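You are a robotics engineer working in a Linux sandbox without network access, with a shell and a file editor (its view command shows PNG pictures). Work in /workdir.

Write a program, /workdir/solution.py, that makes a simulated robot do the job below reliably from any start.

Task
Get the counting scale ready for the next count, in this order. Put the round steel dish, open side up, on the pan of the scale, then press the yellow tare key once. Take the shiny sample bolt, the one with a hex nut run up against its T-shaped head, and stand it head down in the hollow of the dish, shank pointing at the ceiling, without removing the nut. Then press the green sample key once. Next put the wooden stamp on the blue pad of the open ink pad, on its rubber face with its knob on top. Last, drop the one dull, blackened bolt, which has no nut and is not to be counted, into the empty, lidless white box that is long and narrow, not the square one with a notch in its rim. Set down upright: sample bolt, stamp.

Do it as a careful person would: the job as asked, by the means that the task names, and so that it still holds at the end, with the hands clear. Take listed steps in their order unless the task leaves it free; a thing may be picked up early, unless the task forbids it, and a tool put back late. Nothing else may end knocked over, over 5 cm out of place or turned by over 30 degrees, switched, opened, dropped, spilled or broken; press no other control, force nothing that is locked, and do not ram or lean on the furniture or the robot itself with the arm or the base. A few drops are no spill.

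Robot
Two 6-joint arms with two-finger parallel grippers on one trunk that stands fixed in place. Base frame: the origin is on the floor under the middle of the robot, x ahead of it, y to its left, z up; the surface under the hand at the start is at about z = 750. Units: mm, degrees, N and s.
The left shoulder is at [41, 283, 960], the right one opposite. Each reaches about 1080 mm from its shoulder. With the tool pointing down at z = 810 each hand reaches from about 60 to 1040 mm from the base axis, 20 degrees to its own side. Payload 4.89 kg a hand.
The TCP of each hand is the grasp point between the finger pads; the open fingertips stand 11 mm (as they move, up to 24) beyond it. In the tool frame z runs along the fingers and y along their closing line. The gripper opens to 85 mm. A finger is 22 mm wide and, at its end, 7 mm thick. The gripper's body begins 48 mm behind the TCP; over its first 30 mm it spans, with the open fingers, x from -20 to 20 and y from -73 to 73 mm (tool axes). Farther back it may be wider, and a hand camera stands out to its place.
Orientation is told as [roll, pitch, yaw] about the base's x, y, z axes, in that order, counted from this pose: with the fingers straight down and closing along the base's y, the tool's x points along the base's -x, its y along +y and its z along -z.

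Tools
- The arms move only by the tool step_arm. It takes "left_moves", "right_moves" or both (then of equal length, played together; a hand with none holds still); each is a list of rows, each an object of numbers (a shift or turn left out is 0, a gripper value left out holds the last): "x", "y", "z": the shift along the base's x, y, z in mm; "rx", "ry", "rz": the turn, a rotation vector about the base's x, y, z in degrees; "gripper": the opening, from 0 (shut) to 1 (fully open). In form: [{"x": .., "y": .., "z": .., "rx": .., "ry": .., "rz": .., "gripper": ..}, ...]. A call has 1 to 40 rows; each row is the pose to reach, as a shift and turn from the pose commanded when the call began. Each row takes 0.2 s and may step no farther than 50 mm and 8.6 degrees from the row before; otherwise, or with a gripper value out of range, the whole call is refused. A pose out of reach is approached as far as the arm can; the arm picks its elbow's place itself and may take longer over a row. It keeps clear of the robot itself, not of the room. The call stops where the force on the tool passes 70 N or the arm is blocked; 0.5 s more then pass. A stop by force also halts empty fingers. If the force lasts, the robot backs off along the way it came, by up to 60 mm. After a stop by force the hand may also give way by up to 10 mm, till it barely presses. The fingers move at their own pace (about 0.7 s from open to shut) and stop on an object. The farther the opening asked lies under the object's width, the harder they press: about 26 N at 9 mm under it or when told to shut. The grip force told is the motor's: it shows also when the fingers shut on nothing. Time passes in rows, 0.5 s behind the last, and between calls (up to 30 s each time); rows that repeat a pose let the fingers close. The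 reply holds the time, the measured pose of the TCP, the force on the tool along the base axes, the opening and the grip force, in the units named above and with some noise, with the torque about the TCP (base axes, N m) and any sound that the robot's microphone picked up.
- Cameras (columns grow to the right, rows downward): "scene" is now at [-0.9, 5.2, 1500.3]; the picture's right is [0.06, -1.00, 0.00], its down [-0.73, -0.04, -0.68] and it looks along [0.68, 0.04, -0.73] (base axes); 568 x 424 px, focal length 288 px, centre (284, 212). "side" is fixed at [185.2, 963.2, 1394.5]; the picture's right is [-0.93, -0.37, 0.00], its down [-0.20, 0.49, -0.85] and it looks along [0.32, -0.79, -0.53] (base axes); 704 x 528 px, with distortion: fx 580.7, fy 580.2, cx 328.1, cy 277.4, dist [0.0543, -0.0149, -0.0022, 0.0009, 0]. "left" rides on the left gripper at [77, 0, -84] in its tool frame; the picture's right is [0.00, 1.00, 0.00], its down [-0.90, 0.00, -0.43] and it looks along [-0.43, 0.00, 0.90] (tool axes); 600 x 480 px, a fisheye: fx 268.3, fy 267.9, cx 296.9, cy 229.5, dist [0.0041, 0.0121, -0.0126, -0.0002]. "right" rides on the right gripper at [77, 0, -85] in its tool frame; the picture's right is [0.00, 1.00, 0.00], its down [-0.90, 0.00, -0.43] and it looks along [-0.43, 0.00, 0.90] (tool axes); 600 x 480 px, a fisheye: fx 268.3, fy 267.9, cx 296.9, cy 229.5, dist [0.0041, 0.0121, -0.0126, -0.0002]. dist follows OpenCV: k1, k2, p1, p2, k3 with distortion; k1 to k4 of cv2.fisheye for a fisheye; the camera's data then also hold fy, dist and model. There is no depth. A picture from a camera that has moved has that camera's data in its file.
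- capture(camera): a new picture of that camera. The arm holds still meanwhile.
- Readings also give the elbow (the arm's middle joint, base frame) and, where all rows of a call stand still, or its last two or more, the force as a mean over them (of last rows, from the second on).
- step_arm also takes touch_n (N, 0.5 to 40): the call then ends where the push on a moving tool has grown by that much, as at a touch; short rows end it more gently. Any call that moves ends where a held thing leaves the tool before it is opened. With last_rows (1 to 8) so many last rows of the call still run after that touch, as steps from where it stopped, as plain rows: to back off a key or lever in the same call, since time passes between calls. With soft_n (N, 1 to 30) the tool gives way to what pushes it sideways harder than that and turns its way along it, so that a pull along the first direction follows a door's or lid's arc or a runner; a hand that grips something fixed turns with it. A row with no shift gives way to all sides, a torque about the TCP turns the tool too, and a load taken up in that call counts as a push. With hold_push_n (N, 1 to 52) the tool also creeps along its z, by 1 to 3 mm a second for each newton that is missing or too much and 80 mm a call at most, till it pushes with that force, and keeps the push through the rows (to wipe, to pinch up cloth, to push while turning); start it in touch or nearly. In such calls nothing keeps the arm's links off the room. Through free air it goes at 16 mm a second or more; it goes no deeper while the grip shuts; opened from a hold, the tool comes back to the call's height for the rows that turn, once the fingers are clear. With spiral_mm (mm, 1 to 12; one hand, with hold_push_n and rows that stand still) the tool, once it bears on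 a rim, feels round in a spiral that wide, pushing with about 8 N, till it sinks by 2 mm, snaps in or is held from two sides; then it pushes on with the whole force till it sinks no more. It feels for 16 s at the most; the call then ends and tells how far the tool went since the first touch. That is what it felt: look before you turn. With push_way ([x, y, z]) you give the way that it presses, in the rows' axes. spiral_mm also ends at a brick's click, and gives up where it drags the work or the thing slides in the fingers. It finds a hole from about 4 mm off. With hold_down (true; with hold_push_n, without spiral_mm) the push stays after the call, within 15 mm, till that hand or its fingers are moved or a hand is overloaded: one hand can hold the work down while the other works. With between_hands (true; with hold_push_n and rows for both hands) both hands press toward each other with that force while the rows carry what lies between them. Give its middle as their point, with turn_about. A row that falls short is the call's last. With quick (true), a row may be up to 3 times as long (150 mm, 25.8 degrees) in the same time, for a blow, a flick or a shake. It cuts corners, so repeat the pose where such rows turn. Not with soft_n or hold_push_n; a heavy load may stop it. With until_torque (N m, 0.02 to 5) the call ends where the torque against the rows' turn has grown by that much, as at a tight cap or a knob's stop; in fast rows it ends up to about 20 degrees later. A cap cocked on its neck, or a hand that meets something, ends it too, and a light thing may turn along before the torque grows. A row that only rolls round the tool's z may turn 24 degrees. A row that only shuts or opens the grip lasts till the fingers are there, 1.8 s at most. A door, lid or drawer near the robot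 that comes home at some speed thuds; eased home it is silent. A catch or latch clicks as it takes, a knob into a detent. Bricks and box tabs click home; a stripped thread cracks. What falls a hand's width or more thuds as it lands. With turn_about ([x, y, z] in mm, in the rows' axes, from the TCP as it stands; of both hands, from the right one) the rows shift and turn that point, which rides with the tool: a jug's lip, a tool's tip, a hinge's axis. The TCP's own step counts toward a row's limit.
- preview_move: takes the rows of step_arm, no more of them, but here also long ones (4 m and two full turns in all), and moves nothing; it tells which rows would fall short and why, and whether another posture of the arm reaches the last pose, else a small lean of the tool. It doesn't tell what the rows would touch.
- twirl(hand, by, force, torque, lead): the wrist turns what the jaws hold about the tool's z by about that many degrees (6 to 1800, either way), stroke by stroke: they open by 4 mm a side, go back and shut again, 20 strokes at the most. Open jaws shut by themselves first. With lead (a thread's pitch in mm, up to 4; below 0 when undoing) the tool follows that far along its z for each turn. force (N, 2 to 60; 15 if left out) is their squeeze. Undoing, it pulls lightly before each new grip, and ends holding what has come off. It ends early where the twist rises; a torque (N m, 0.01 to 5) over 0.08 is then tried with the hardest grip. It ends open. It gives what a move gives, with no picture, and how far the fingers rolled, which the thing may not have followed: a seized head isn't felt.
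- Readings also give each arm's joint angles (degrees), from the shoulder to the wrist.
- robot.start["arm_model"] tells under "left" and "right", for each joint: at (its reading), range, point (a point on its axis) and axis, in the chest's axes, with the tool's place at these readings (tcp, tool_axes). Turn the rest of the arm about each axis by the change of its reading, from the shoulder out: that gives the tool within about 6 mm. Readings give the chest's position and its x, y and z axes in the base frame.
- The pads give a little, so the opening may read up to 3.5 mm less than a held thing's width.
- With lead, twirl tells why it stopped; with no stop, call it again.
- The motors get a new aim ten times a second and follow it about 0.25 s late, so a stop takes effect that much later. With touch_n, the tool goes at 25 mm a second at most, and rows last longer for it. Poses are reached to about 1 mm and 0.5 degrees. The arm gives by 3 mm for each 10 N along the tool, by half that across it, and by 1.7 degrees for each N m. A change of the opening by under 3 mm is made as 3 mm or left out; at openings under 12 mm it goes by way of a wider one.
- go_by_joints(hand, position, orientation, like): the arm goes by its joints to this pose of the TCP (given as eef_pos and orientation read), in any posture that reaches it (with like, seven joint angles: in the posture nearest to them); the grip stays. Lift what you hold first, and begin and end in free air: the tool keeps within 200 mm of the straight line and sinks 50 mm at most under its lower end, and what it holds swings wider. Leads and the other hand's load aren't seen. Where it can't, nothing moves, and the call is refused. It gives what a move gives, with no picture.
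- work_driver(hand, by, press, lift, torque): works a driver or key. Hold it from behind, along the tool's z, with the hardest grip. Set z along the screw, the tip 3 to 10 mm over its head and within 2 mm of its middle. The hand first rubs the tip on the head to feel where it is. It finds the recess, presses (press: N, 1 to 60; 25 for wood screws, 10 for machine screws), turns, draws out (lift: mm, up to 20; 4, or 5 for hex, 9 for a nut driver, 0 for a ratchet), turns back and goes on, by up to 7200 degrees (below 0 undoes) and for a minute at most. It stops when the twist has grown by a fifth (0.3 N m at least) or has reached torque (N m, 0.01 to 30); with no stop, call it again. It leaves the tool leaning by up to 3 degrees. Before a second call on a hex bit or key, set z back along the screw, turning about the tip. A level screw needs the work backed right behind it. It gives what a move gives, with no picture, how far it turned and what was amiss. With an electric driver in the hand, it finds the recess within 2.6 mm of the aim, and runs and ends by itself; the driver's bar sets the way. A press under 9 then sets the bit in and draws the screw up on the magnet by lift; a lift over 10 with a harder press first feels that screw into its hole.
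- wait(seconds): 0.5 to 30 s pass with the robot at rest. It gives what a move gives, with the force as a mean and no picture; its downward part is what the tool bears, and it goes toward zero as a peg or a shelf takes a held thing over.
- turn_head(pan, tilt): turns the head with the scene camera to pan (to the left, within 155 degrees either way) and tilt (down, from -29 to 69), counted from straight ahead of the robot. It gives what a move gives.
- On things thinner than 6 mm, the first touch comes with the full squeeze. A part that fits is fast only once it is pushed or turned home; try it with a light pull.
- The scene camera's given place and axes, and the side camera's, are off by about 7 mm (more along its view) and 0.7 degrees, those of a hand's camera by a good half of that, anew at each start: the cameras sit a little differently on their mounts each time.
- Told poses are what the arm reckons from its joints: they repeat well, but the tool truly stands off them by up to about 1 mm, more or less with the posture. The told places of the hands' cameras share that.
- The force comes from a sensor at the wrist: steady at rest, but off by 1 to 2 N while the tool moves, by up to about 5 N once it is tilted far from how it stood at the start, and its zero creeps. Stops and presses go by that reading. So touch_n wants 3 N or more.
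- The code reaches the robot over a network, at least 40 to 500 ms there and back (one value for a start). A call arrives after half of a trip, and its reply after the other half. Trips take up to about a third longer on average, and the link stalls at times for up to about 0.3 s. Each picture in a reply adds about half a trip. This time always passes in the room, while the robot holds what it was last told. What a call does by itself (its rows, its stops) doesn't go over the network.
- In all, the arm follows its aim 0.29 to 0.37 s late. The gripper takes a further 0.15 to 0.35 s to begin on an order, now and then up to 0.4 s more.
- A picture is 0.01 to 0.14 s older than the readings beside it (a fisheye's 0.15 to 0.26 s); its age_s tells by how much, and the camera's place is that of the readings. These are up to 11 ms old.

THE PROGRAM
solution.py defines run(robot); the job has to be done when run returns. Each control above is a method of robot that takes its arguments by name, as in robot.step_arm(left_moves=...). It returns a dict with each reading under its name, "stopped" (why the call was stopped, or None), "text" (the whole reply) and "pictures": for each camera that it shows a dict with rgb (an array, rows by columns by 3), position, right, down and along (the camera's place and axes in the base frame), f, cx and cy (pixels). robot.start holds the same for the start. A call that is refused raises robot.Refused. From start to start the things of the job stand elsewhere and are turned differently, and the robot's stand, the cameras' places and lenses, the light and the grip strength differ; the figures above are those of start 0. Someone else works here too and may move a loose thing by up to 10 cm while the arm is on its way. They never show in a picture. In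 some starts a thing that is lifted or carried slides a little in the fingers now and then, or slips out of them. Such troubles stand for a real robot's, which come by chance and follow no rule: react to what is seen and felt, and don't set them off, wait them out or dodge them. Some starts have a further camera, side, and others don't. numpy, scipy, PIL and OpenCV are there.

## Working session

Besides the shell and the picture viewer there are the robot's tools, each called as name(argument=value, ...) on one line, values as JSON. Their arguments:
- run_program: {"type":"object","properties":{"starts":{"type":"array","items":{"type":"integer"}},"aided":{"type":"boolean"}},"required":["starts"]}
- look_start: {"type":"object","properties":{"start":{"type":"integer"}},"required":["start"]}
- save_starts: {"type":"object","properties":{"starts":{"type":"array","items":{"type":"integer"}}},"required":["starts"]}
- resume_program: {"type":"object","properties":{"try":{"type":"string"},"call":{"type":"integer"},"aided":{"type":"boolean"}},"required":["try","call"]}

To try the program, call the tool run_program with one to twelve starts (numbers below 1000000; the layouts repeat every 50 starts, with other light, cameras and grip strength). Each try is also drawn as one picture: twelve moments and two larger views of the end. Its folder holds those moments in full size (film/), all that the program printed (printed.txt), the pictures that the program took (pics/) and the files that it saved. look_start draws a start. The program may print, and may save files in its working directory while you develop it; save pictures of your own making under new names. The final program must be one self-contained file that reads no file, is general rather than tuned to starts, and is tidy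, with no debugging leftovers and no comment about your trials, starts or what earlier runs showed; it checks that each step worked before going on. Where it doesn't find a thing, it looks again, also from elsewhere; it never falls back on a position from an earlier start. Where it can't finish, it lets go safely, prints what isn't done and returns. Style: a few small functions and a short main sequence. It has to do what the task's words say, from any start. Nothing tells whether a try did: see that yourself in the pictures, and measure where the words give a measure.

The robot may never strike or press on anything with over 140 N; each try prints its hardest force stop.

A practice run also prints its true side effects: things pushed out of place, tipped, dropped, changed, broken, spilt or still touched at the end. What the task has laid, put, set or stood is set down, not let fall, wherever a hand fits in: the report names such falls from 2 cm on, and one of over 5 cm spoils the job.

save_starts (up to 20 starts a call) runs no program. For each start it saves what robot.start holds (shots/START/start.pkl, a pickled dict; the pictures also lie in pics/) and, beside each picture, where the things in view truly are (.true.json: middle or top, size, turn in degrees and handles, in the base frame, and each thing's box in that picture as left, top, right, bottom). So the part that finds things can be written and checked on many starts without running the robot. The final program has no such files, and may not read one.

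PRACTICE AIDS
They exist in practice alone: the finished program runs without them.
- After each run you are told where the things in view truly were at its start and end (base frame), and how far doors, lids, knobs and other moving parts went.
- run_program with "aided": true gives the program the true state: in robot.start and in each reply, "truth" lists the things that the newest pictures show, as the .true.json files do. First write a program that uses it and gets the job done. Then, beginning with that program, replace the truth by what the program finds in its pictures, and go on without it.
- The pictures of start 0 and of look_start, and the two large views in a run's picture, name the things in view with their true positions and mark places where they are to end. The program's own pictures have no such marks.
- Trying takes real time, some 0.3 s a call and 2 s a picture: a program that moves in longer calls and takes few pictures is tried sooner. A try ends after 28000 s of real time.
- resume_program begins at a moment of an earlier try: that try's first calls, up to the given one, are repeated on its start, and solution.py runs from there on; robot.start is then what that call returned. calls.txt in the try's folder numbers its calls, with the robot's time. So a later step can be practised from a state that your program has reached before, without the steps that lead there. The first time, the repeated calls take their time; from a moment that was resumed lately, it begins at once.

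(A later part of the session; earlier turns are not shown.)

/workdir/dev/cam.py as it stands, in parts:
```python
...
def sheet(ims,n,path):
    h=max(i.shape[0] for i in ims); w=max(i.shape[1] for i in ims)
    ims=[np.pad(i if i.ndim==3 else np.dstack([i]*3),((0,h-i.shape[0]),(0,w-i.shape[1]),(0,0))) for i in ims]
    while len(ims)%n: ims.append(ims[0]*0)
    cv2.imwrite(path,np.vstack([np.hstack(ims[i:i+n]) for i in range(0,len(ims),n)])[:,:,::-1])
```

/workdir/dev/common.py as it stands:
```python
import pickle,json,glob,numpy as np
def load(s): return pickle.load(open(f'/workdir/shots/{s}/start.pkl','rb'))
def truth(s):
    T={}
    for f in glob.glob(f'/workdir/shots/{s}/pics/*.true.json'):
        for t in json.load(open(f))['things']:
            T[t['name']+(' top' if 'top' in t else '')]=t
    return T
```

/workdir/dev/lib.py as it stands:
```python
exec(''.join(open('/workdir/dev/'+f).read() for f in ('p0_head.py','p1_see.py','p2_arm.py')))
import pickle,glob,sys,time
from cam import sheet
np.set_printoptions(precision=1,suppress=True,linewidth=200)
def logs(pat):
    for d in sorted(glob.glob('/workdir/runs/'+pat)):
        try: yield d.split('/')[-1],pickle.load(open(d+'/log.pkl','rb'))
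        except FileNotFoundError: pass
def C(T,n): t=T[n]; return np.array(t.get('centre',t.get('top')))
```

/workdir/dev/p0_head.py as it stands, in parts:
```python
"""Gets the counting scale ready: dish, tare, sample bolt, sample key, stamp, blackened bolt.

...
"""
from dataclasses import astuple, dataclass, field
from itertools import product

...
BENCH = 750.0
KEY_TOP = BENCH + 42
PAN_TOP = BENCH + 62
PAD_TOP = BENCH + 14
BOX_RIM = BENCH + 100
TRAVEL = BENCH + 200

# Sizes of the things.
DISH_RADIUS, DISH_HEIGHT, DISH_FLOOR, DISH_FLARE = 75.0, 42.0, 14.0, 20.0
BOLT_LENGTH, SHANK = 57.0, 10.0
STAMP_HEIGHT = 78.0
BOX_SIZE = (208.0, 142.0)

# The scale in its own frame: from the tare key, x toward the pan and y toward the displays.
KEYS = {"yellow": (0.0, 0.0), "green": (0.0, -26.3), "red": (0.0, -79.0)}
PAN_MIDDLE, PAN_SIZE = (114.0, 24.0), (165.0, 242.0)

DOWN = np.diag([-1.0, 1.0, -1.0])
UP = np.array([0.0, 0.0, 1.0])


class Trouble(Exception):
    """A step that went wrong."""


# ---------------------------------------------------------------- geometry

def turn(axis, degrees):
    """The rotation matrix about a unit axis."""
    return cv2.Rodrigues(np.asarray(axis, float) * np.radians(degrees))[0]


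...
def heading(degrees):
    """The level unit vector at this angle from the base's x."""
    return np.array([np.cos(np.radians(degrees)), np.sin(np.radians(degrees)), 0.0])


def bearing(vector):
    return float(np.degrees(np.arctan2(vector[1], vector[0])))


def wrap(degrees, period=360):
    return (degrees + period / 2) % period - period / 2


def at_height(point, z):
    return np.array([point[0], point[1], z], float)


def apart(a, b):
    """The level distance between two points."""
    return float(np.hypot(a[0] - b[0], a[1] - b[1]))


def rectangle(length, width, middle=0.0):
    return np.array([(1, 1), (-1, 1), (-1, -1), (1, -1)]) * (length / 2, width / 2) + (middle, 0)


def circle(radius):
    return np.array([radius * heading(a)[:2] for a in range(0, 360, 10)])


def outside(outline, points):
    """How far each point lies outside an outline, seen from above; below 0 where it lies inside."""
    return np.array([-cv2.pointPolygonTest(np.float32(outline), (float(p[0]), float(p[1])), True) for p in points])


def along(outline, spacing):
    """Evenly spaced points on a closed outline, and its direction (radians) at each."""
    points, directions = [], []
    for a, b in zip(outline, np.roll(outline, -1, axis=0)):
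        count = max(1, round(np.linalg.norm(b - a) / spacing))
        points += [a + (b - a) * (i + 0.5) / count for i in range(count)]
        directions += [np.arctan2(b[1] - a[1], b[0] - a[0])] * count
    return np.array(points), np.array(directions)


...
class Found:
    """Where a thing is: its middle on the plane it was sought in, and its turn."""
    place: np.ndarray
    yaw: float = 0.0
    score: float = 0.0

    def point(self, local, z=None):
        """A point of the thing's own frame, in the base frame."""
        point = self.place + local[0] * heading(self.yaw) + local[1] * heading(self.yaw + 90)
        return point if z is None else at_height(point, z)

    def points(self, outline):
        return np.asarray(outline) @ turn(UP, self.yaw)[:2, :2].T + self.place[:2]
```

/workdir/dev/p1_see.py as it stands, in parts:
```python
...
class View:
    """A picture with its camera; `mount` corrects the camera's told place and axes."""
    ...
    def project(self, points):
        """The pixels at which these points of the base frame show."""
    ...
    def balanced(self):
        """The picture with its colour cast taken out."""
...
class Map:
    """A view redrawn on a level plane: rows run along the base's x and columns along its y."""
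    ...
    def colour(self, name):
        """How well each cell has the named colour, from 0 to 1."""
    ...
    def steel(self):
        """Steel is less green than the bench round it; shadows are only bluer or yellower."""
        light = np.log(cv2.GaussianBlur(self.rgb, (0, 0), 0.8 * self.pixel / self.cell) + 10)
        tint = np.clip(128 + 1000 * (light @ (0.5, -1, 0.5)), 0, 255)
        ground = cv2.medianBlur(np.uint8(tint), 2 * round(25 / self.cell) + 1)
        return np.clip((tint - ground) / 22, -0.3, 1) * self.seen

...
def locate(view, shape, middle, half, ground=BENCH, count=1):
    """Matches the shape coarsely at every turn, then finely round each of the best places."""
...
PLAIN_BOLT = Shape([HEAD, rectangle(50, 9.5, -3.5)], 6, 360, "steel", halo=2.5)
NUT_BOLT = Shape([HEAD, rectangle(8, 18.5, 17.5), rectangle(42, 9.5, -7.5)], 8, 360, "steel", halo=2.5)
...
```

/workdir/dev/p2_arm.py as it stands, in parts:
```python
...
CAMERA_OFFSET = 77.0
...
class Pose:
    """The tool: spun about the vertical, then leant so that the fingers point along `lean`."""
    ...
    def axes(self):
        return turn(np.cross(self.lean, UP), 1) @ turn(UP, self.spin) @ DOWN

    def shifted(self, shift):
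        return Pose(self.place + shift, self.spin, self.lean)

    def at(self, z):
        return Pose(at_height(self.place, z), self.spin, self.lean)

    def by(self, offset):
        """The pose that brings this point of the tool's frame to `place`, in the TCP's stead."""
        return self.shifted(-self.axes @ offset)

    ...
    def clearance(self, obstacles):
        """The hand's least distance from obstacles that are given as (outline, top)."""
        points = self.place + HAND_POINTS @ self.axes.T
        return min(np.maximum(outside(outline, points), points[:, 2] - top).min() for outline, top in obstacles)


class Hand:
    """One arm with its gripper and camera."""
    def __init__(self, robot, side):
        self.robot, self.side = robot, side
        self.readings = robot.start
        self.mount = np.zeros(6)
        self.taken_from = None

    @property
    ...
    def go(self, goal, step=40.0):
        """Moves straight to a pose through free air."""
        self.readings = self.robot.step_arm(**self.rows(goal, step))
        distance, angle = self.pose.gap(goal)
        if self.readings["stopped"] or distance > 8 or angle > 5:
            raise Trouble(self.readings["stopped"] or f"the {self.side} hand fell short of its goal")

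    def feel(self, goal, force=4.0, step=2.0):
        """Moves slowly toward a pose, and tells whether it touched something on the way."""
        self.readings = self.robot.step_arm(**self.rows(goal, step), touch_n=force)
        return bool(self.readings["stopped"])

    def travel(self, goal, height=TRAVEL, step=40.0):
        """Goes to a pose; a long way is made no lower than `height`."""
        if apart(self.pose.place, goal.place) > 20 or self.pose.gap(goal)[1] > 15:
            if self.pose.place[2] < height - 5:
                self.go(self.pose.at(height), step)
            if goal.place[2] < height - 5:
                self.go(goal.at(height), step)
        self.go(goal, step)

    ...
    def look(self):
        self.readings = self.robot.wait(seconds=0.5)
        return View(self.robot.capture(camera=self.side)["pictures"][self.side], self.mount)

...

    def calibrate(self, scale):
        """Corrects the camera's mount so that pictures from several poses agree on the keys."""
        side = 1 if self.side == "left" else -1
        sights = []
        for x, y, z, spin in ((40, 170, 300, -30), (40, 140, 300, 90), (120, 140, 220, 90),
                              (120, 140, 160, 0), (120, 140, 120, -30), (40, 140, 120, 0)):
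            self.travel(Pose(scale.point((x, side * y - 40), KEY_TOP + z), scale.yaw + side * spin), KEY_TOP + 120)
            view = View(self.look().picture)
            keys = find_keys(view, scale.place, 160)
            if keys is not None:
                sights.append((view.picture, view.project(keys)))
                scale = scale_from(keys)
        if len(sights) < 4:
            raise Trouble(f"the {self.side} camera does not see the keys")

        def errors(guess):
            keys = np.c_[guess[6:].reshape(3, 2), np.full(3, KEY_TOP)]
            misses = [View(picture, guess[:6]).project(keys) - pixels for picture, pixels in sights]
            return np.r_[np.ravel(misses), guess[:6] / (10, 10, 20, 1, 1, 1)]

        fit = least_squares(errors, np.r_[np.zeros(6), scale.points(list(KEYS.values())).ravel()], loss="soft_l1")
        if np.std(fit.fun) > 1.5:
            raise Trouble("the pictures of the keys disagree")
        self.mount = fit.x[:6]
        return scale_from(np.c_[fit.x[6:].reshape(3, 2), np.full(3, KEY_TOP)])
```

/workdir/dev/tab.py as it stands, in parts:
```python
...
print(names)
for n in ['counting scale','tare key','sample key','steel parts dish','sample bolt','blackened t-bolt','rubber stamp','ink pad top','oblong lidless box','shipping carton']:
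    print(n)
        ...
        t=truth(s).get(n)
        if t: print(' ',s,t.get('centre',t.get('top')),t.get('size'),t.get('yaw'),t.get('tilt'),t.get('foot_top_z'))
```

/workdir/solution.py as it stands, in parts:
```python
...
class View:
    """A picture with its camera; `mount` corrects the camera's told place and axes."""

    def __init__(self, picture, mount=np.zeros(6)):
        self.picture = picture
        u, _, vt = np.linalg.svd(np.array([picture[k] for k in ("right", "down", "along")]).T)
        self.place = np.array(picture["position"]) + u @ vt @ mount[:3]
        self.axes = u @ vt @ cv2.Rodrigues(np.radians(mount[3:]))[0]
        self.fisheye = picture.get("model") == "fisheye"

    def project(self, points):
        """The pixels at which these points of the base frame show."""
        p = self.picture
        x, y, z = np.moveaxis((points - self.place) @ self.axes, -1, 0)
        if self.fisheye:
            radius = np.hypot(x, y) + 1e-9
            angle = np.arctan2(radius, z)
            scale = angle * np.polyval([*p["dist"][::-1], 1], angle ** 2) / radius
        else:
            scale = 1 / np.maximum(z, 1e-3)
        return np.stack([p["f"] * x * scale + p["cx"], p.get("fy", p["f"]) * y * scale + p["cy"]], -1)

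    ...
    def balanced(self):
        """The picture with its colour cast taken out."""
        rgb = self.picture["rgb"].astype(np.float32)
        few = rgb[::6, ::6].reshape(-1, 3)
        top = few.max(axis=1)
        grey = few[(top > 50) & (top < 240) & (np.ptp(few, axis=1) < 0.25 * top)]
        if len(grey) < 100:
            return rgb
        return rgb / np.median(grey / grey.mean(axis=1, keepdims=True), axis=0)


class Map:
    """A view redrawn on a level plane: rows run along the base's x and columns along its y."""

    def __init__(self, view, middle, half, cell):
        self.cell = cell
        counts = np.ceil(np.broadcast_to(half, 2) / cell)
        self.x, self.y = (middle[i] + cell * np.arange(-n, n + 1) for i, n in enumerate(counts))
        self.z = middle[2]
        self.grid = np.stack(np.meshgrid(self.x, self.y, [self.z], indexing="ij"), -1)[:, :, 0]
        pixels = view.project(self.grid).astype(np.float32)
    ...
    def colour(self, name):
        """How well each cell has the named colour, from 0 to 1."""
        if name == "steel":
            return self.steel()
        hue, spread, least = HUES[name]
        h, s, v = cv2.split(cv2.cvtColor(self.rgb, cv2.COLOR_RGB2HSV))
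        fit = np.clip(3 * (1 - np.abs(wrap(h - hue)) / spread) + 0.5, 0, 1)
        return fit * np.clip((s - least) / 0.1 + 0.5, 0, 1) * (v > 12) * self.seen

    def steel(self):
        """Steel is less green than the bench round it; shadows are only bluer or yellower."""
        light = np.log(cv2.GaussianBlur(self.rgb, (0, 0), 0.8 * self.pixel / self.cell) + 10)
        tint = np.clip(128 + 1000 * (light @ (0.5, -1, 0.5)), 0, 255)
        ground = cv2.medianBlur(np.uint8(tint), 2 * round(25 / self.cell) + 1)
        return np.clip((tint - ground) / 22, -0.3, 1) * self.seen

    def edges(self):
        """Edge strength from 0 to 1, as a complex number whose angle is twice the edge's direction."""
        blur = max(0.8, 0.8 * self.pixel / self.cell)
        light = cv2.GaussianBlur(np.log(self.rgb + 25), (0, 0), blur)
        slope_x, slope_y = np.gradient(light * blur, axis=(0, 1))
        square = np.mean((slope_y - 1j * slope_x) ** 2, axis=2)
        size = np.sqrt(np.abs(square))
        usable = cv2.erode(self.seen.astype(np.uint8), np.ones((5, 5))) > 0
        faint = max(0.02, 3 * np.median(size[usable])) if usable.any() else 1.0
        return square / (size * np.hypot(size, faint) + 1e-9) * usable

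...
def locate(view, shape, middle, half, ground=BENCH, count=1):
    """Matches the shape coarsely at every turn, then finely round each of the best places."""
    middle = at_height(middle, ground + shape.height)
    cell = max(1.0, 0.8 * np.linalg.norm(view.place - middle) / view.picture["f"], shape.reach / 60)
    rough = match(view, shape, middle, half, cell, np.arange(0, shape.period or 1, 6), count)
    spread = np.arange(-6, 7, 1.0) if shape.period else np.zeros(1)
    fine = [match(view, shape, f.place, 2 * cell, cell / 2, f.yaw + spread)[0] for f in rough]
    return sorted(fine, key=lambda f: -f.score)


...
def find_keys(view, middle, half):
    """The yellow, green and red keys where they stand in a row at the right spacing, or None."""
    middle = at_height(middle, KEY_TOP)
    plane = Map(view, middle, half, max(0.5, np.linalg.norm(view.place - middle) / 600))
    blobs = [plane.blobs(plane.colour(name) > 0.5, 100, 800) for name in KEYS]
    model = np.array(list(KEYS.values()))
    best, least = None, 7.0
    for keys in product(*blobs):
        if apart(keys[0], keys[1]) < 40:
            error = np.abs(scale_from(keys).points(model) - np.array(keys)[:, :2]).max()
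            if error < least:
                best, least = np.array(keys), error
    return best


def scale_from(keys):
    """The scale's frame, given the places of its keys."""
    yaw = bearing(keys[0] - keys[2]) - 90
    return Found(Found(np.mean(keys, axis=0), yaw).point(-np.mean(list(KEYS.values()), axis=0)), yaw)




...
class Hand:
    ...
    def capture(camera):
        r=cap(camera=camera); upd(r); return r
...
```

View /workdir/dev/m0.png

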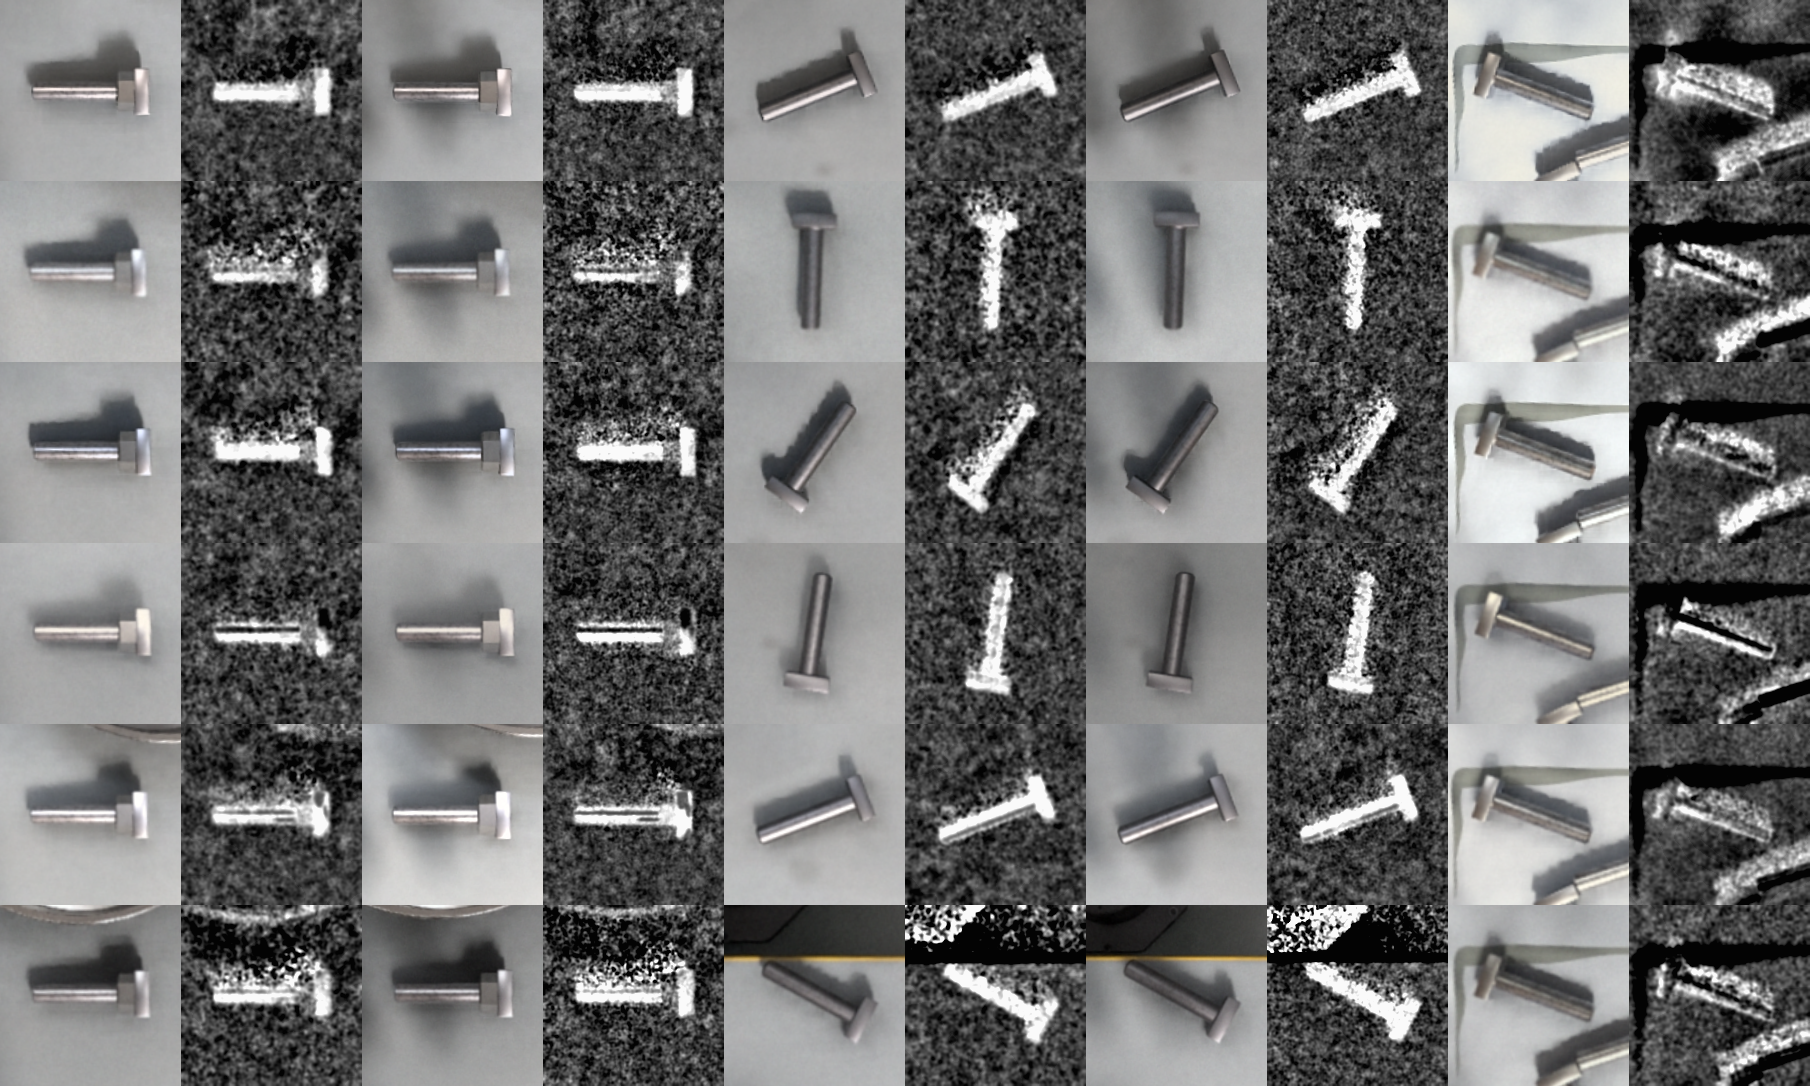

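```bash
cd /workdir/dev; python - <<'E'
s=open('p1_see.py').read()
s=s.replace("cv2.GaussianBlur(self.rgb, (0, 0), 0.8 * self.pixel / self.cell) + 10","cv2.GaussianBlur(self.rgb, (0, 0), max(1.2, 0.8 * self.pixel) / self.cell) + 10")
open('p1_see.py','w').write(s)
E
cat > t_b4.py <<'E'
from lib import *
def strip(v,f,xs,ys):
    pts=np.array([[f.point((a,b)) for b in ys] for a in xs])
    return cv2.remap(v.balanced(),np.float32(v.project(pts)),None,cv2.INTER_LINEAR)
def feats(v,f):
    ys=np.arange(-4,4.1,1); g=lambda a,b,ys=ys: np.log(strip(v,f,np.arange(a,b,1.),ys).mean(axis=(0,2))+10)
    steps=[np.abs(g(x+1,x+4)-g(x-3,x)).mean() for x in range(-15,17)]
    yw=np.arange(-9,9.1,1); wide=[np.abs(g(x+1,x+4,yw)-g(x-3,x,yw)).mean() for x in range(-15,17)]
    sh=strip(v,f,np.arange(-24,10,2.),ys).mean(axis=(0,2)); hd=strip(v,f,np.arange(23,27.1,1.),np.arange(-9,9.1,1)).mean()
    b=np.median(cv2.remap(v.balanced(),np.float32(v.project(np.array([f.place+45*heading(a) for a in range(0,360,6)])))[None],None,cv2.INTER_LINEAR).mean(axis=2))
    return 'step %.2f/%.2f wide %.2f/%.2f shank %.2f max %.2f head %.2f ground %.0f'%(max(steps[26:31]),max(steps[:20]),max(wide[26:31]),max(wide[:20]),sh.mean()/b,sh.max()/b,hd/b,b)
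out=[]
for run,log in list(logs('009*'))+list(logs('010*')):
    first=True
    for n,pic,m,T in log:
        v=View(pic,m)
        if n[:3] in('top','low') and 'bolt' in n: c=C(T,n[4:]); yaw=T[n[4:]]['yaw']+180*('black' in n)
        elif n=='sheet' and first and run[:3]=='010': c=np.array([773,328,755.])+C(T,'scale pan top')*[1,1,0]-[435,-250,0]; first=False; yaw=250
        else: continue
        f=locate(v,PLAIN_BOLT,c,20)[0]; g=locate(v,NUT_BOLT,c,20)[0]
        out.append('%s %s e%.0f a%.0f %.2f | e%.0f a%.0f %.2f '%(n[:7],run[9:],apart(f.place,c),wrap(f.yaw-yaw),f.score,apart(g.place,c),wrap(g.yaw-yaw),g.score)+feats(v,f))
print('\n'.join(sorted(out)))
E
python t_b4.py
```

```text
low bla 15 e2 a1 0.73 | e1 a0 0.63 step 0.04/0.07 wide 0.07/0.07 shank 0.68 max 1.40 head 0.63 ground 157
low bla 21 e1 a0 0.72 | e1 a0 0.60 step 0.04/0.03 wide 0.07/0.04 shank 0.42 max 0.53 head 0.57 ground 183
low bla 27 e1 a0 0.63 | e1 a0 0.56 step 0.10/0.05 wide 0.08/0.06 shank 0.47 max 0.70 head 0.67 ground 165
low bla 30 e0 a0 0.75 | e0 a0 0.63 step 0.05/0.05 wide 0.06/0.04 shank 0.57 max 0.91 head 0.94 ground 134
low bla 36 e0 a0 0.72 | e0 a-1 0.62 step 0.04/0.06 wide 0.06/0.05 shank 0.73 max 1.31 head 0.71 ground 179
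low bla 39 e2 a0 0.75 | e2 a0 0.66 step 0.06/0.07 wide 0.13/0.05 shank 0.47 max 0.63 head 0.91 ground 152
low sam 15 e1 a0 0.69 | e1 a0 0.67 step 0.41/0.09 wide 0.31/0.09 shank 0.76 max 1.32 head 1.05 ground 177
low sam 21 e1 a1 0.50 | e1 a2 0.49 step 0.34/0.10 wide 0.25/0.09 shank 0.91 max 1.37 head 1.17 ground 152
low sam 27 e2 a0 0.66 | e2 a1 0.63 step 0.47/0.12 wide 0.36/0.08 shank 0.72 max 1.06 head 0.98 ground 171
low sam 30 e3 a4 0.49 | e3 a0 0.49 step 0.26/0.13 wide 0.22/0.07 shank 0.90 max 1.31 head 1.30 ground 160
low sam 36 e0 a-1 0.57 | e0 a-1 0.58 step 0.37/0.08 wide 0.25/0.07 shank 0.93 max 1.40 head 1.24 ground 182
low sam 39 e2 a0 0.59 | e2 a1 0.58 step 0.43/0.10 wide 0.41/0.08 shank 0.75 max 1.16 head 1.04 ground 154
sheet 15 e2 a1 0.56 | e1 a1 0.47 step 0.11/0.10 wide 0.07/0.06 shank 0.54 max 0.71 head 0.62 ground 222
sheet 21 e6 a0 0.40 | e10 a20 0.35 step 0.12/0.06 wide 0.08/0.08 shank 0.44 max 0.51 head 0.61 ground 211
sheet 27 e6 a13 0.42 | e9 a19 0.37 step 0.17/0.16 wide 0.17/0.17 shank 0.39 max 0.48 head 0.48 ground 227
sheet 30 e10 a2 0.35 | e10 a2 0.33 step 0.23/0.08 wide 0.20/0.07 shank 0.76 max 0.90 head 0.88 ground 180
sheet 36 e2 a1 0.45 | e2 a1 0.37 step 0.09/0.09 wide 0.08/0.06 shank 0.57 max 0.73 head 0.72 ground 210
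sheet 39 e1 a1 0.37 | e10 a17 0.32 step 0.08/0.08 wide 0.09/0.05 shank 0.54 max 0.64 head 0.62 ground 183
top bla 11 e2 a1 0.71 | e2 a0 0.59 step 0.03/0.03 wide 0.06/0.03 shank 0.65 max 0.93 head 0.79 ground 164
top bla 14 e1 a-2 0.69 | e1 a-2 0.57 step 0.05/0.05 wide 0.04/0.03 shank 0.75 max 1.17 head 0.79 ground 185
top bla 15 e1 a-1 0.74 | e1 a0 0.62 step 0.04/0.05 wide 0.06/0.04 shank 0.75 max 1.42 head 0.67 ground 164
top bla 21 e2 a0 0.70 | e7 a2 0.57 step 0.03/0.04 wide 0.06/0.03 shank 0.51 max 0.69 head 0.63 ground 173
top bla 27 e1 a0 0.64 | e1 a0 0.56 step 0.06/0.05 wide 0.07/0.04 shank 0.56 max 0.91 head 0.74 ground 169
top bla 30 e0 a0 0.75 | e0 a0 0.64 step 0.05/0.04 wide 0.08/0.03 shank 0.60 max 0.96 head 0.97 ground 165
top bla 36 e0 a0 0.72 | e0 a-1 0.60 step 0.03/0.05 wide 0.04/0.04 shank 0.80 max 1.38 head 0.71 ground 182
top bla 39 e2 a0 0.74 | e2 a0 0.65 step 0.05/0.06 wide 0.13/0.05 shank 0.49 max 0.65 head 0.77 ground 171
top sam 11 e2 a-1 0.64 | e2 a-1 0.59 step 0.27/0.04 wide 0.21/0.03 shank 1.00 max 1.37 head 1.29 ground 158
top sam 14 e0 a-1 0.56 | e0 a-1 0.54 step 0.24/0.05 wide 0.17/0.03 shank 0.96 max 1.19 head 1.15 ground 177
top sam 15 e0 a-1 0.67 | e1 a-1 0.66 step 0.45/0.08 wide 0.32/0.04 shank 0.84 max 1.28 head 1.05 ground 177
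top sam 21 e1 a-1 0.57 | e0 a-1 0.54 step 0.32/0.07 wide 0.26/0.04 shank 0.91 max 1.15 head 1.04 ground 182
top sam 27 e1 a-1 0.71 | e1 a-1 0.65 step 0.45/0.09 wide 0.38/0.05 shank 0.83 max 1.22 head 0.95 ground 174
top sam 30 e1 a1 0.48 | e2 a2 0.46 step 0.22/0.06 wide 0.23/0.04 shank 0.97 max 1.38 head 1.20 ground 173
top sam 36 e1 a-1 0.60 | e0 a-1 0.59 step 0.36/0.07 wide 0.24/0.04 shank 0.93 max 1.36 head 1.15 ground 186
top sam 39 e2 a-1 0.60 | e2 a-1 0.58 step 0.47/0.08 wide 0.42/0.05 shank 0.84 max 1.28 head 1.01 ground 161
```

```bash
cd /workdir/dev; cat > t_c.py <<'E'
from lib import *
from common import truth
for s in range(40):
    T=truth(s)
    if 'part-filled box' in T: print({k:(t.get('centre'),t.get('size'),t.get('foot_top_z'),t.get('yaw')) for k,t in T.items() if 'part-f' in k or 'bin' in k or 'notch' in k},T['scale pan top']['top']); break
ims=[]
for run,log in list(logs('009*'))+list(logs('010*')):
    n,pic,m,T=log[0]; v=View(pic)
    M=Map(v,np.array([750,150,750.]),(550,950),4); im=np.uint8(np.clip(M.rgb,0,255)).copy()
    mask=cv2.morphologyEx(np.uint8(M.colour('brown')>.5),cv2.MORPH_OPEN,np.ones((5,5)))
    for c in cv2.findContours(mask,cv2.RETR_EXTERNAL,cv2.CHAIN_APPROX_SIMPLE)[0]:
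        if cv2.contourArea(c)*16>8000:
            cv2.polylines(im,[cv2.convexHull(c)],True,(255,0,0)); cv2.putText(im,'%d'%(cv2.contourArea(c)*16/1000),tuple(c[:,0].mean(0).astype(int)),0,.5,(255,255,0))
    t=T['shipping carton']; o=Found(np.array(t['centre']),t['yaw']).points(rectangle(360,480))
    cv2.polylines(im,[np.int32(((o-[M.x[0],M.y[0]])/4)[:,::-1])],True,(0,255,0))
    ims.append(im[::-1,::-1])
sheet(ims,4,'m0.png')
E
python t_c.py
```

```text
Traceback (most recent call last):
  File "/workdir/dev/t_c.py", line 14, in <module>
    t=T['shipping carton']; o=Found(np.array(t['centre']),t['yaw']).points(rectangle(360,480))
      ~^^^^^^^^^^^^^^^^^^^
KeyError: 'shipping carton'
```

View /workdir/dev/m0.png

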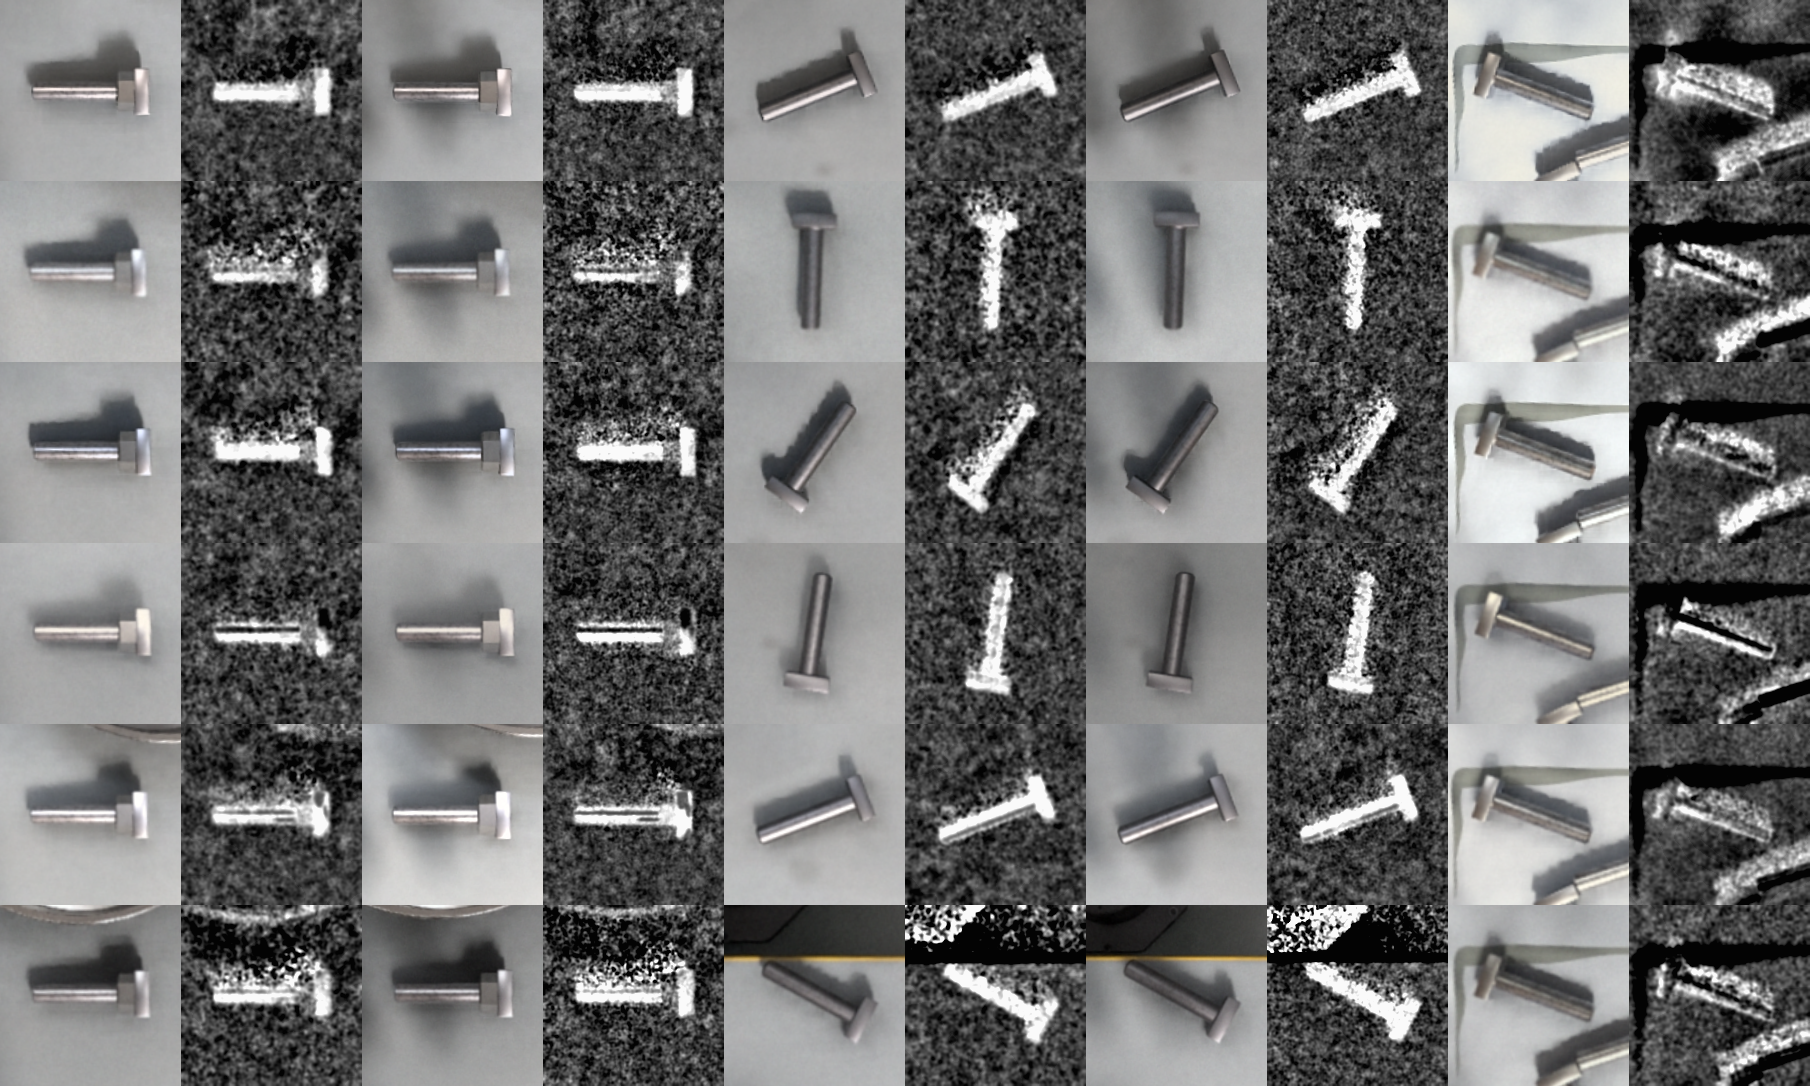

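```bash
cd /workdir/dev; sed -i "s/t=T\['shipping carton'\]; o=Found(np.array(t\['centre'\]),t\['yaw'\])/o=Found(C(T,'scale pan top')+[451,13,0],-108)/" t_c.py; python t_c.py
```

```text
(no output)
```

View /workdir/dev/m0.png

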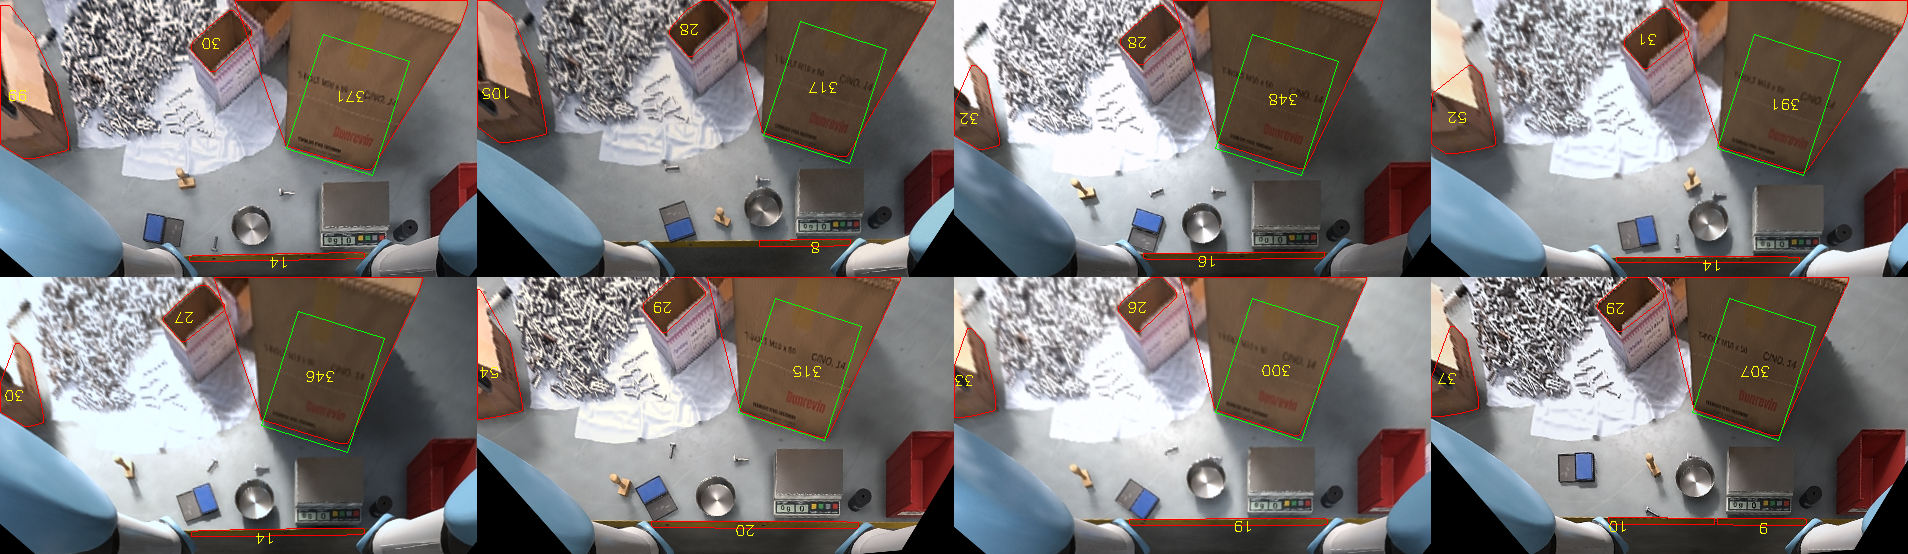

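```bash
cd /workdir/dev; cat > p1_see.py <<'E'


# ---------------------------------------------------------------- pictures

# Hue, its spread, and the least saturation.
HUES = {"yellow": (45, 16, 0.40), "green": (138, 30, 0.22), "red": (2, 16, 0.40),
        "blue": (222, 18, 0.28), "brown": (27, 20, 0.24)}


class View:
    """A picture with its camera; `mount` corrects the camera's told place and axes."""

    def __init__(self, picture, mount=np.zeros(6)):
        self.picture = picture
        u, _, vt = np.linalg.svd(np.array([picture[k] for k in ("right", "down", "along")]).T)
        self.place = np.array(picture["position"]) + u @ vt @ mount[:3]
        self.axes = u @ vt @ turn(mount[3:], 1)
        self.fisheye = picture.get("model") == "fisheye"

    @cached_property
    def rgb(self):
        """The picture with its colour cast taken out."""
        rgb = self.picture["rgb"].astype(np.float32)
        few = rgb[::6, ::6].reshape(-1, 3)
        top = few.max(axis=1)
        grey = few[(top > 50) & (top < 240) & (np.ptp(few, axis=1) < 0.25 * top)]
        if len(grey) < 100:
            return rgb
        return rgb / np.median(grey / grey.mean(axis=1, keepdims=True), axis=0)

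    def project(self, points):
        """The pixels at which these points of the base frame show."""
        p = self.picture
        x, y, z = np.moveaxis((points - self.place) @ self.axes, -1, 0)
        if self.fisheye:
            radius = np.hypot(x, y) + 1e-9
            angle = np.arctan2(radius, z)
            scale = angle * np.polyval([*p["dist"][::-1], 1], angle ** 2) / radius
        else:
            scale = 1 / np.maximum(z, 1e-3)
        return np.stack([p["f"] * x * scale + p["cx"], p.get("fy", p["f"]) * y * scale + p["cy"]], -1)

    def sample(self, grid):
        """The colours at a grid of points, and which of them show clear of the fingers."""
        pixels = np.float32(self.project(np.asarray(grid)))
        rows, columns = self.rgb.shape[:2]
        u, v = pixels[..., 0], pixels[..., 1]
        shown = (u > 2) & (u < columns - 3) & (v > 2) & (v < rows - 3)
        if self.fisheye:
            shown &= (np.hypot(u - columns / 2, v - rows / 2) < 0.47 * columns) & (v < 0.54 * rows)
        return cv2.remap(self.rgb, pixels, None, cv2.INTER_LINEAR), shown

    def tipped(self, foot):
        """The view with the room so turned that what stands at `foot` lies at the origin, top toward -x."""
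        facing = heading(bearing(self.place - foot))
        frame = np.array([-UP, np.cross(facing, -UP), facing])
        view = copy(self)
        view.place, view.axes = frame @ (self.place - foot), frame @ self.axes
        return view


class Map:
    """A view redrawn on a level plane: rows run along the base's x and columns along its y."""

    def __init__(self, view, middle, half, cell):
        self.cell = cell
        counts = np.ceil(np.broadcast_to(half, 2) / cell)
        x, y = (middle[i] + cell * np.arange(-n, n + 1) for i, n in enumerate(counts))
        self.grid = np.stack(np.meshgrid(x, y, [middle[2]], indexing="ij"), -1)[:, :, 0]
        self.rgb, self.shown = view.sample(self.grid)
        self.blur = max(0.8, 0.8 * np.linalg.norm(view.place - middle) / view.picture["f"] / cell)

    def colour(self, name):
        """How well each cell has the named colour, from 0 to 1."""
        if name == "steel":
            return self.steel()
        hue, spread, least = HUES[name]
        h, s, v = cv2.split(cv2.cvtColor(self.rgb, cv2.COLOR_RGB2HSV))
        fit = np.clip(3 * (1 - np.abs(wrap(h - hue)) / spread) + 0.5, 0, 1)
        return fit * np.clip((s - least) / 0.1 + 0.5, 0, 1) * (v > 12) * self.shown

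    def steel(self):
        """Steel is less green than the bench round it; shadows are only bluer or yellower."""
        light = np.log(cv2.GaussianBlur(self.rgb, (0, 0), max(self.blur, 1.2 / self.cell)) + 10)
        tint = np.clip(128 + 1000 * (light @ (0.5, -1, 0.5)), 0, 255)
        ground = cv2.medianBlur(np.uint8(tint), 2 * round(25 / self.cell) + 1)
        return np.clip((tint - ground) / 22, -0.3, 1) * self.shown

    def edges(self):
        """Edge strength from 0 to 1, as a complex number whose angle is twice the edge's direction."""
        light = cv2.GaussianBlur(np.log(self.rgb + 25), (0, 0), self.blur)
        slope_x, slope_y = np.gradient(light * self.blur, axis=(0, 1))
        square = np.mean((slope_y - 1j * slope_x) ** 2, axis=2)
        size = np.sqrt(np.abs(square))
        usable = cv2.erode(np.uint8(self.shown), np.ones((5, 5))) > 0
        faint = max(0.02, 3 * np.median(size[usable])) if usable.any() else 1.0
        return square / (size * np.hypot(size, faint) + 1e-9) * usable

    def patches(self, mask, least, most=np.inf):
        """The points of each connected patch whose area lies between these many mm^2."""
        _, labels, stats, _ = cv2.connectedComponentsWithStats(np.uint8(mask))
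        return [self.grid[labels == i] for i, area in enumerate(stats[:, 4] * self.cell ** 2)
                if i and least < area < most]


@dataclass
class Shape:
    """A thing as seen from above: its outlines, their height over its foot, and its colour."""
    outlines: list
    height: float
    period: int = 0
    colour: str = ""
    halo: float = 6.0

    @property
    def reach(self):
        return max(np.linalg.norm(o, axis=1).max() for o in self.outlines) + 2 * self.halo

    def stencil(self, yaw, cell):
        """Weights for a map's edges and colour that add up to 1 where the thing fits perfectly."""
        half = int(np.ceil(self.reach / cell))
        stencil = np.zeros((2 * half + 1, 2 * half + 1, 3), np.float32)
        outlines = [o @ turn(UP, yaw)[:2, :2].T / cell + half for o in self.outlines]
        points, directions = map(np.concatenate, zip(*(along(o, 0.5) for o in outlines)))
        weights = np.stack([np.cos(2 * directions), np.sin(2 * directions)], 1) / len(points)
        np.add.at(stencil[..., :2], tuple(np.int32(np.round(points)).T), weights)
        if not self.colour:
            return stencil
        body = np.zeros(stencil.shape[:2], np.uint8)
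        for outline in outlines:
            cv2.fillPoly(body, [np.int32(outline[:, ::-1] * 16)], 1, shift=4)
        gap = cv2.distanceTransform(1 - body, cv2.DIST_L2, 3) * cell
        ring = (gap > self.halo) & (gap <= 2 * self.halo + cell / 2)
        stencil[..., 2] = body / body.sum() - ring / ring.sum()
        return stencil / 2


def match(view, shape, middle, half, cell, yaws, count=1):
    """The best places for the shape's foot within `half` of `middle`, the best first."""
    plane = Map(view, middle + shape.height * UP, np.add(half, shape.reach + cell), cell)
    edges = plane.edges()
    colour = plane.colour(shape.colour) if shape.colour else np.zeros(edges.shape)
    layers = np.float32(np.dstack([edges.real, edges.imag, colour]))
    scores = np.array([cv2.matchTemplate(layers, shape.stencil(yaw, cell), cv2.TM_CCORR) for yaw in yaws])
    best = cv2.GaussianBlur(scores.max(axis=0), (0, 0), 0.7)
    border = (layers.shape[0] - best.shape[0]) // 2
    found = []
    for _ in range(count):
        row, column = np.unravel_index(best.argmax(), best.shape)
        place = at_height(plane.grid[row + border, column + border], middle[2])
        found.append(Found(place, float(yaws[scores[:, row, column].argmax()]), float(best[row, column])))
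        cv2.circle(best, (int(column), int(row)), int(0.8 * shape.reach / cell), -1.0, -1)
    return found


def locate(view, shape, middle, half, count=1):
    """Matches the shape coarsely at every turn, then finely round each of the best places."""
    cell = max(1.0, 0.8 * np.linalg.norm(view.place - middle) / view.picture["f"], shape.reach / 60)
    rough = match(view, shape, middle, half, cell, np.arange(0, shape.period or 1, 6), count)
    spread = np.arange(-6, 7, 1.0) if shape.period else np.zeros(1)
    return [match(view, shape, f.place, 2 * cell, cell / 2, f.yaw + spread)[0] for f in rough]


def find_keys(view, middle, half):
    """The yellow, green and red keys where they stand in a row at the right spacing, or None."""
    middle = at_height(middle, KEY_TOP)
    plane = Map(view, middle, half, max(0.5, np.linalg.norm(view.place - middle) / 600))
    patches = [[p.mean(axis=0) for p in plane.patches(plane.colour(name) > 0.5, 100, 800)] for name in KEYS]
    rows = [np.array(keys) for keys in product(*patches) if apart(keys[0], keys[1]) < 40]
    misfits = [np.abs(scale_from(keys).points(list(KEYS.values())) - keys[:, :2]).max() for keys in rows]
    return rows[np.argmin(misfits)] if rows and min(misfits) < 7 else None


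def scale_from(keys):
    """The scale's frame, given the places of its keys."""
    yaw = bearing(keys[0] - keys[2]) - 90
    return Found(Found(np.mean(keys, axis=0), yaw).point(-np.mean(list(KEYS.values()), axis=0)), yaw)


def find_cartons(view):
    """Outlines, with a margin, of the bench that large brown things stand on or hide."""
    plane = Map(view, np.array([650, 100, BENCH]), (330, 900), 4)
    brown = cv2.morphologyEx(np.uint8(plane.colour("brown") > 0.5), cv2.MORPH_OPEN, np.ones((13, 13)))
    patches = plane.patches(cv2.dilate(brown, np.ones((11, 11))), 30000)
    return [cv2.convexHull(np.float32(patch[:, :2]))[:, 0] for patch in patches]


def has_nut(view, bolt):
    """A bare shank looks the same all along, whereas a nut makes a step in it near the head."""
    grid = [[bolt.point((x, y)) + 6 * UP for y in range(-4, 5)] for x in range(8, 19)]
    light = np.log(view.sample(grid)[0].mean(axis=2) + 10)
    steps = [light[i + 4:i + 7].mean(axis=0) - light[i:i + 3].mean(axis=0) for i in range(5)]
    return np.abs(steps).mean(axis=1).max() > 0.15


def is_dull(view, bolt):
    """Whether the shank is darker than the ground round it."""
    shank = view.sample([[bolt.point((x, y)) + 6 * UP for y in range(-4, 5)] for x in range(-24, 20)])[0]
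    ground = view.sample([[bolt.point(p) for p in circle(45)]])[0]
    return shank.mean() < np.median(ground)
E
cat > p3_bench.py <<'E'


# ---------------------------------------------------------------- the bench

@dataclass(eq=False)
class Thing:
    """A loose thing: its look, the score that counts as a clear sight of it, and the room it takes."""
    name: str
    shape: Shape
    clear: float
    footprint: np.ndarray
    height: float


BOLT = Shape([rectangle(7, 22, 25), rectangle(50, 9.5, -3.5)], 6, 360, "steel", halo=2.5)
SAMPLE = Thing("sample bolt", BOLT, 0.40, rectangle(BOLT_LENGTH, 22), 15)
REJECT = Thing("blackened bolt", BOLT, 0.55, rectangle(BOLT_LENGTH, 22), 10)
DISH = Thing("dish", Shape([circle(DISH_RADIUS - 0.5)], DISH_HEIGHT), 0.50, circle(DISH_RADIUS), DISH_HEIGHT)
STAMP = Thing("stamp", Shape([rectangle(*STAMP_SIZE)], 20, 180, "brown"), 0.60, rectangle(*STAMP_SIZE), 78)
PAD = Thing("ink pad", Shape([rectangle(100, 62)], PAD_HEIGHT, 180, "blue"), 0.50, rectangle(112, 215), 16)
BOX = Thing("long white box", Shape([rectangle(*BOX_SIZE)], BOX_HEIGHT, 180, "brown", 10), 0.55,
            rectangle(215, 210), 140)


class Bench:
    """What is known of the bench: the scale's frame, the cartons, and where each thing was last seen."""

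    def __init__(self):
        self.scale = None
        self.cartons = []
        self.seen = {}

    @property
    def pan(self):
        return Found(self.scale.point(PAN_MIDDLE, PAN_TOP), self.scale.yaw)

    def obstacles(self, but=None):
        """All that the hand must keep clear of, as (outline, top)."""
        things = [(f.points(t.footprint), f.place[2] + t.height) for t, f in self.seen.items() if t is not but]
        scale = self.pan.points(rectangle(*SCALE_SIZE, (PAN_SIZE[0] - SCALE_SIZE[0]) / 2)), PAN_TOP
        return [scale, *things, *((outline, np.inf) for outline in self.cartons)]

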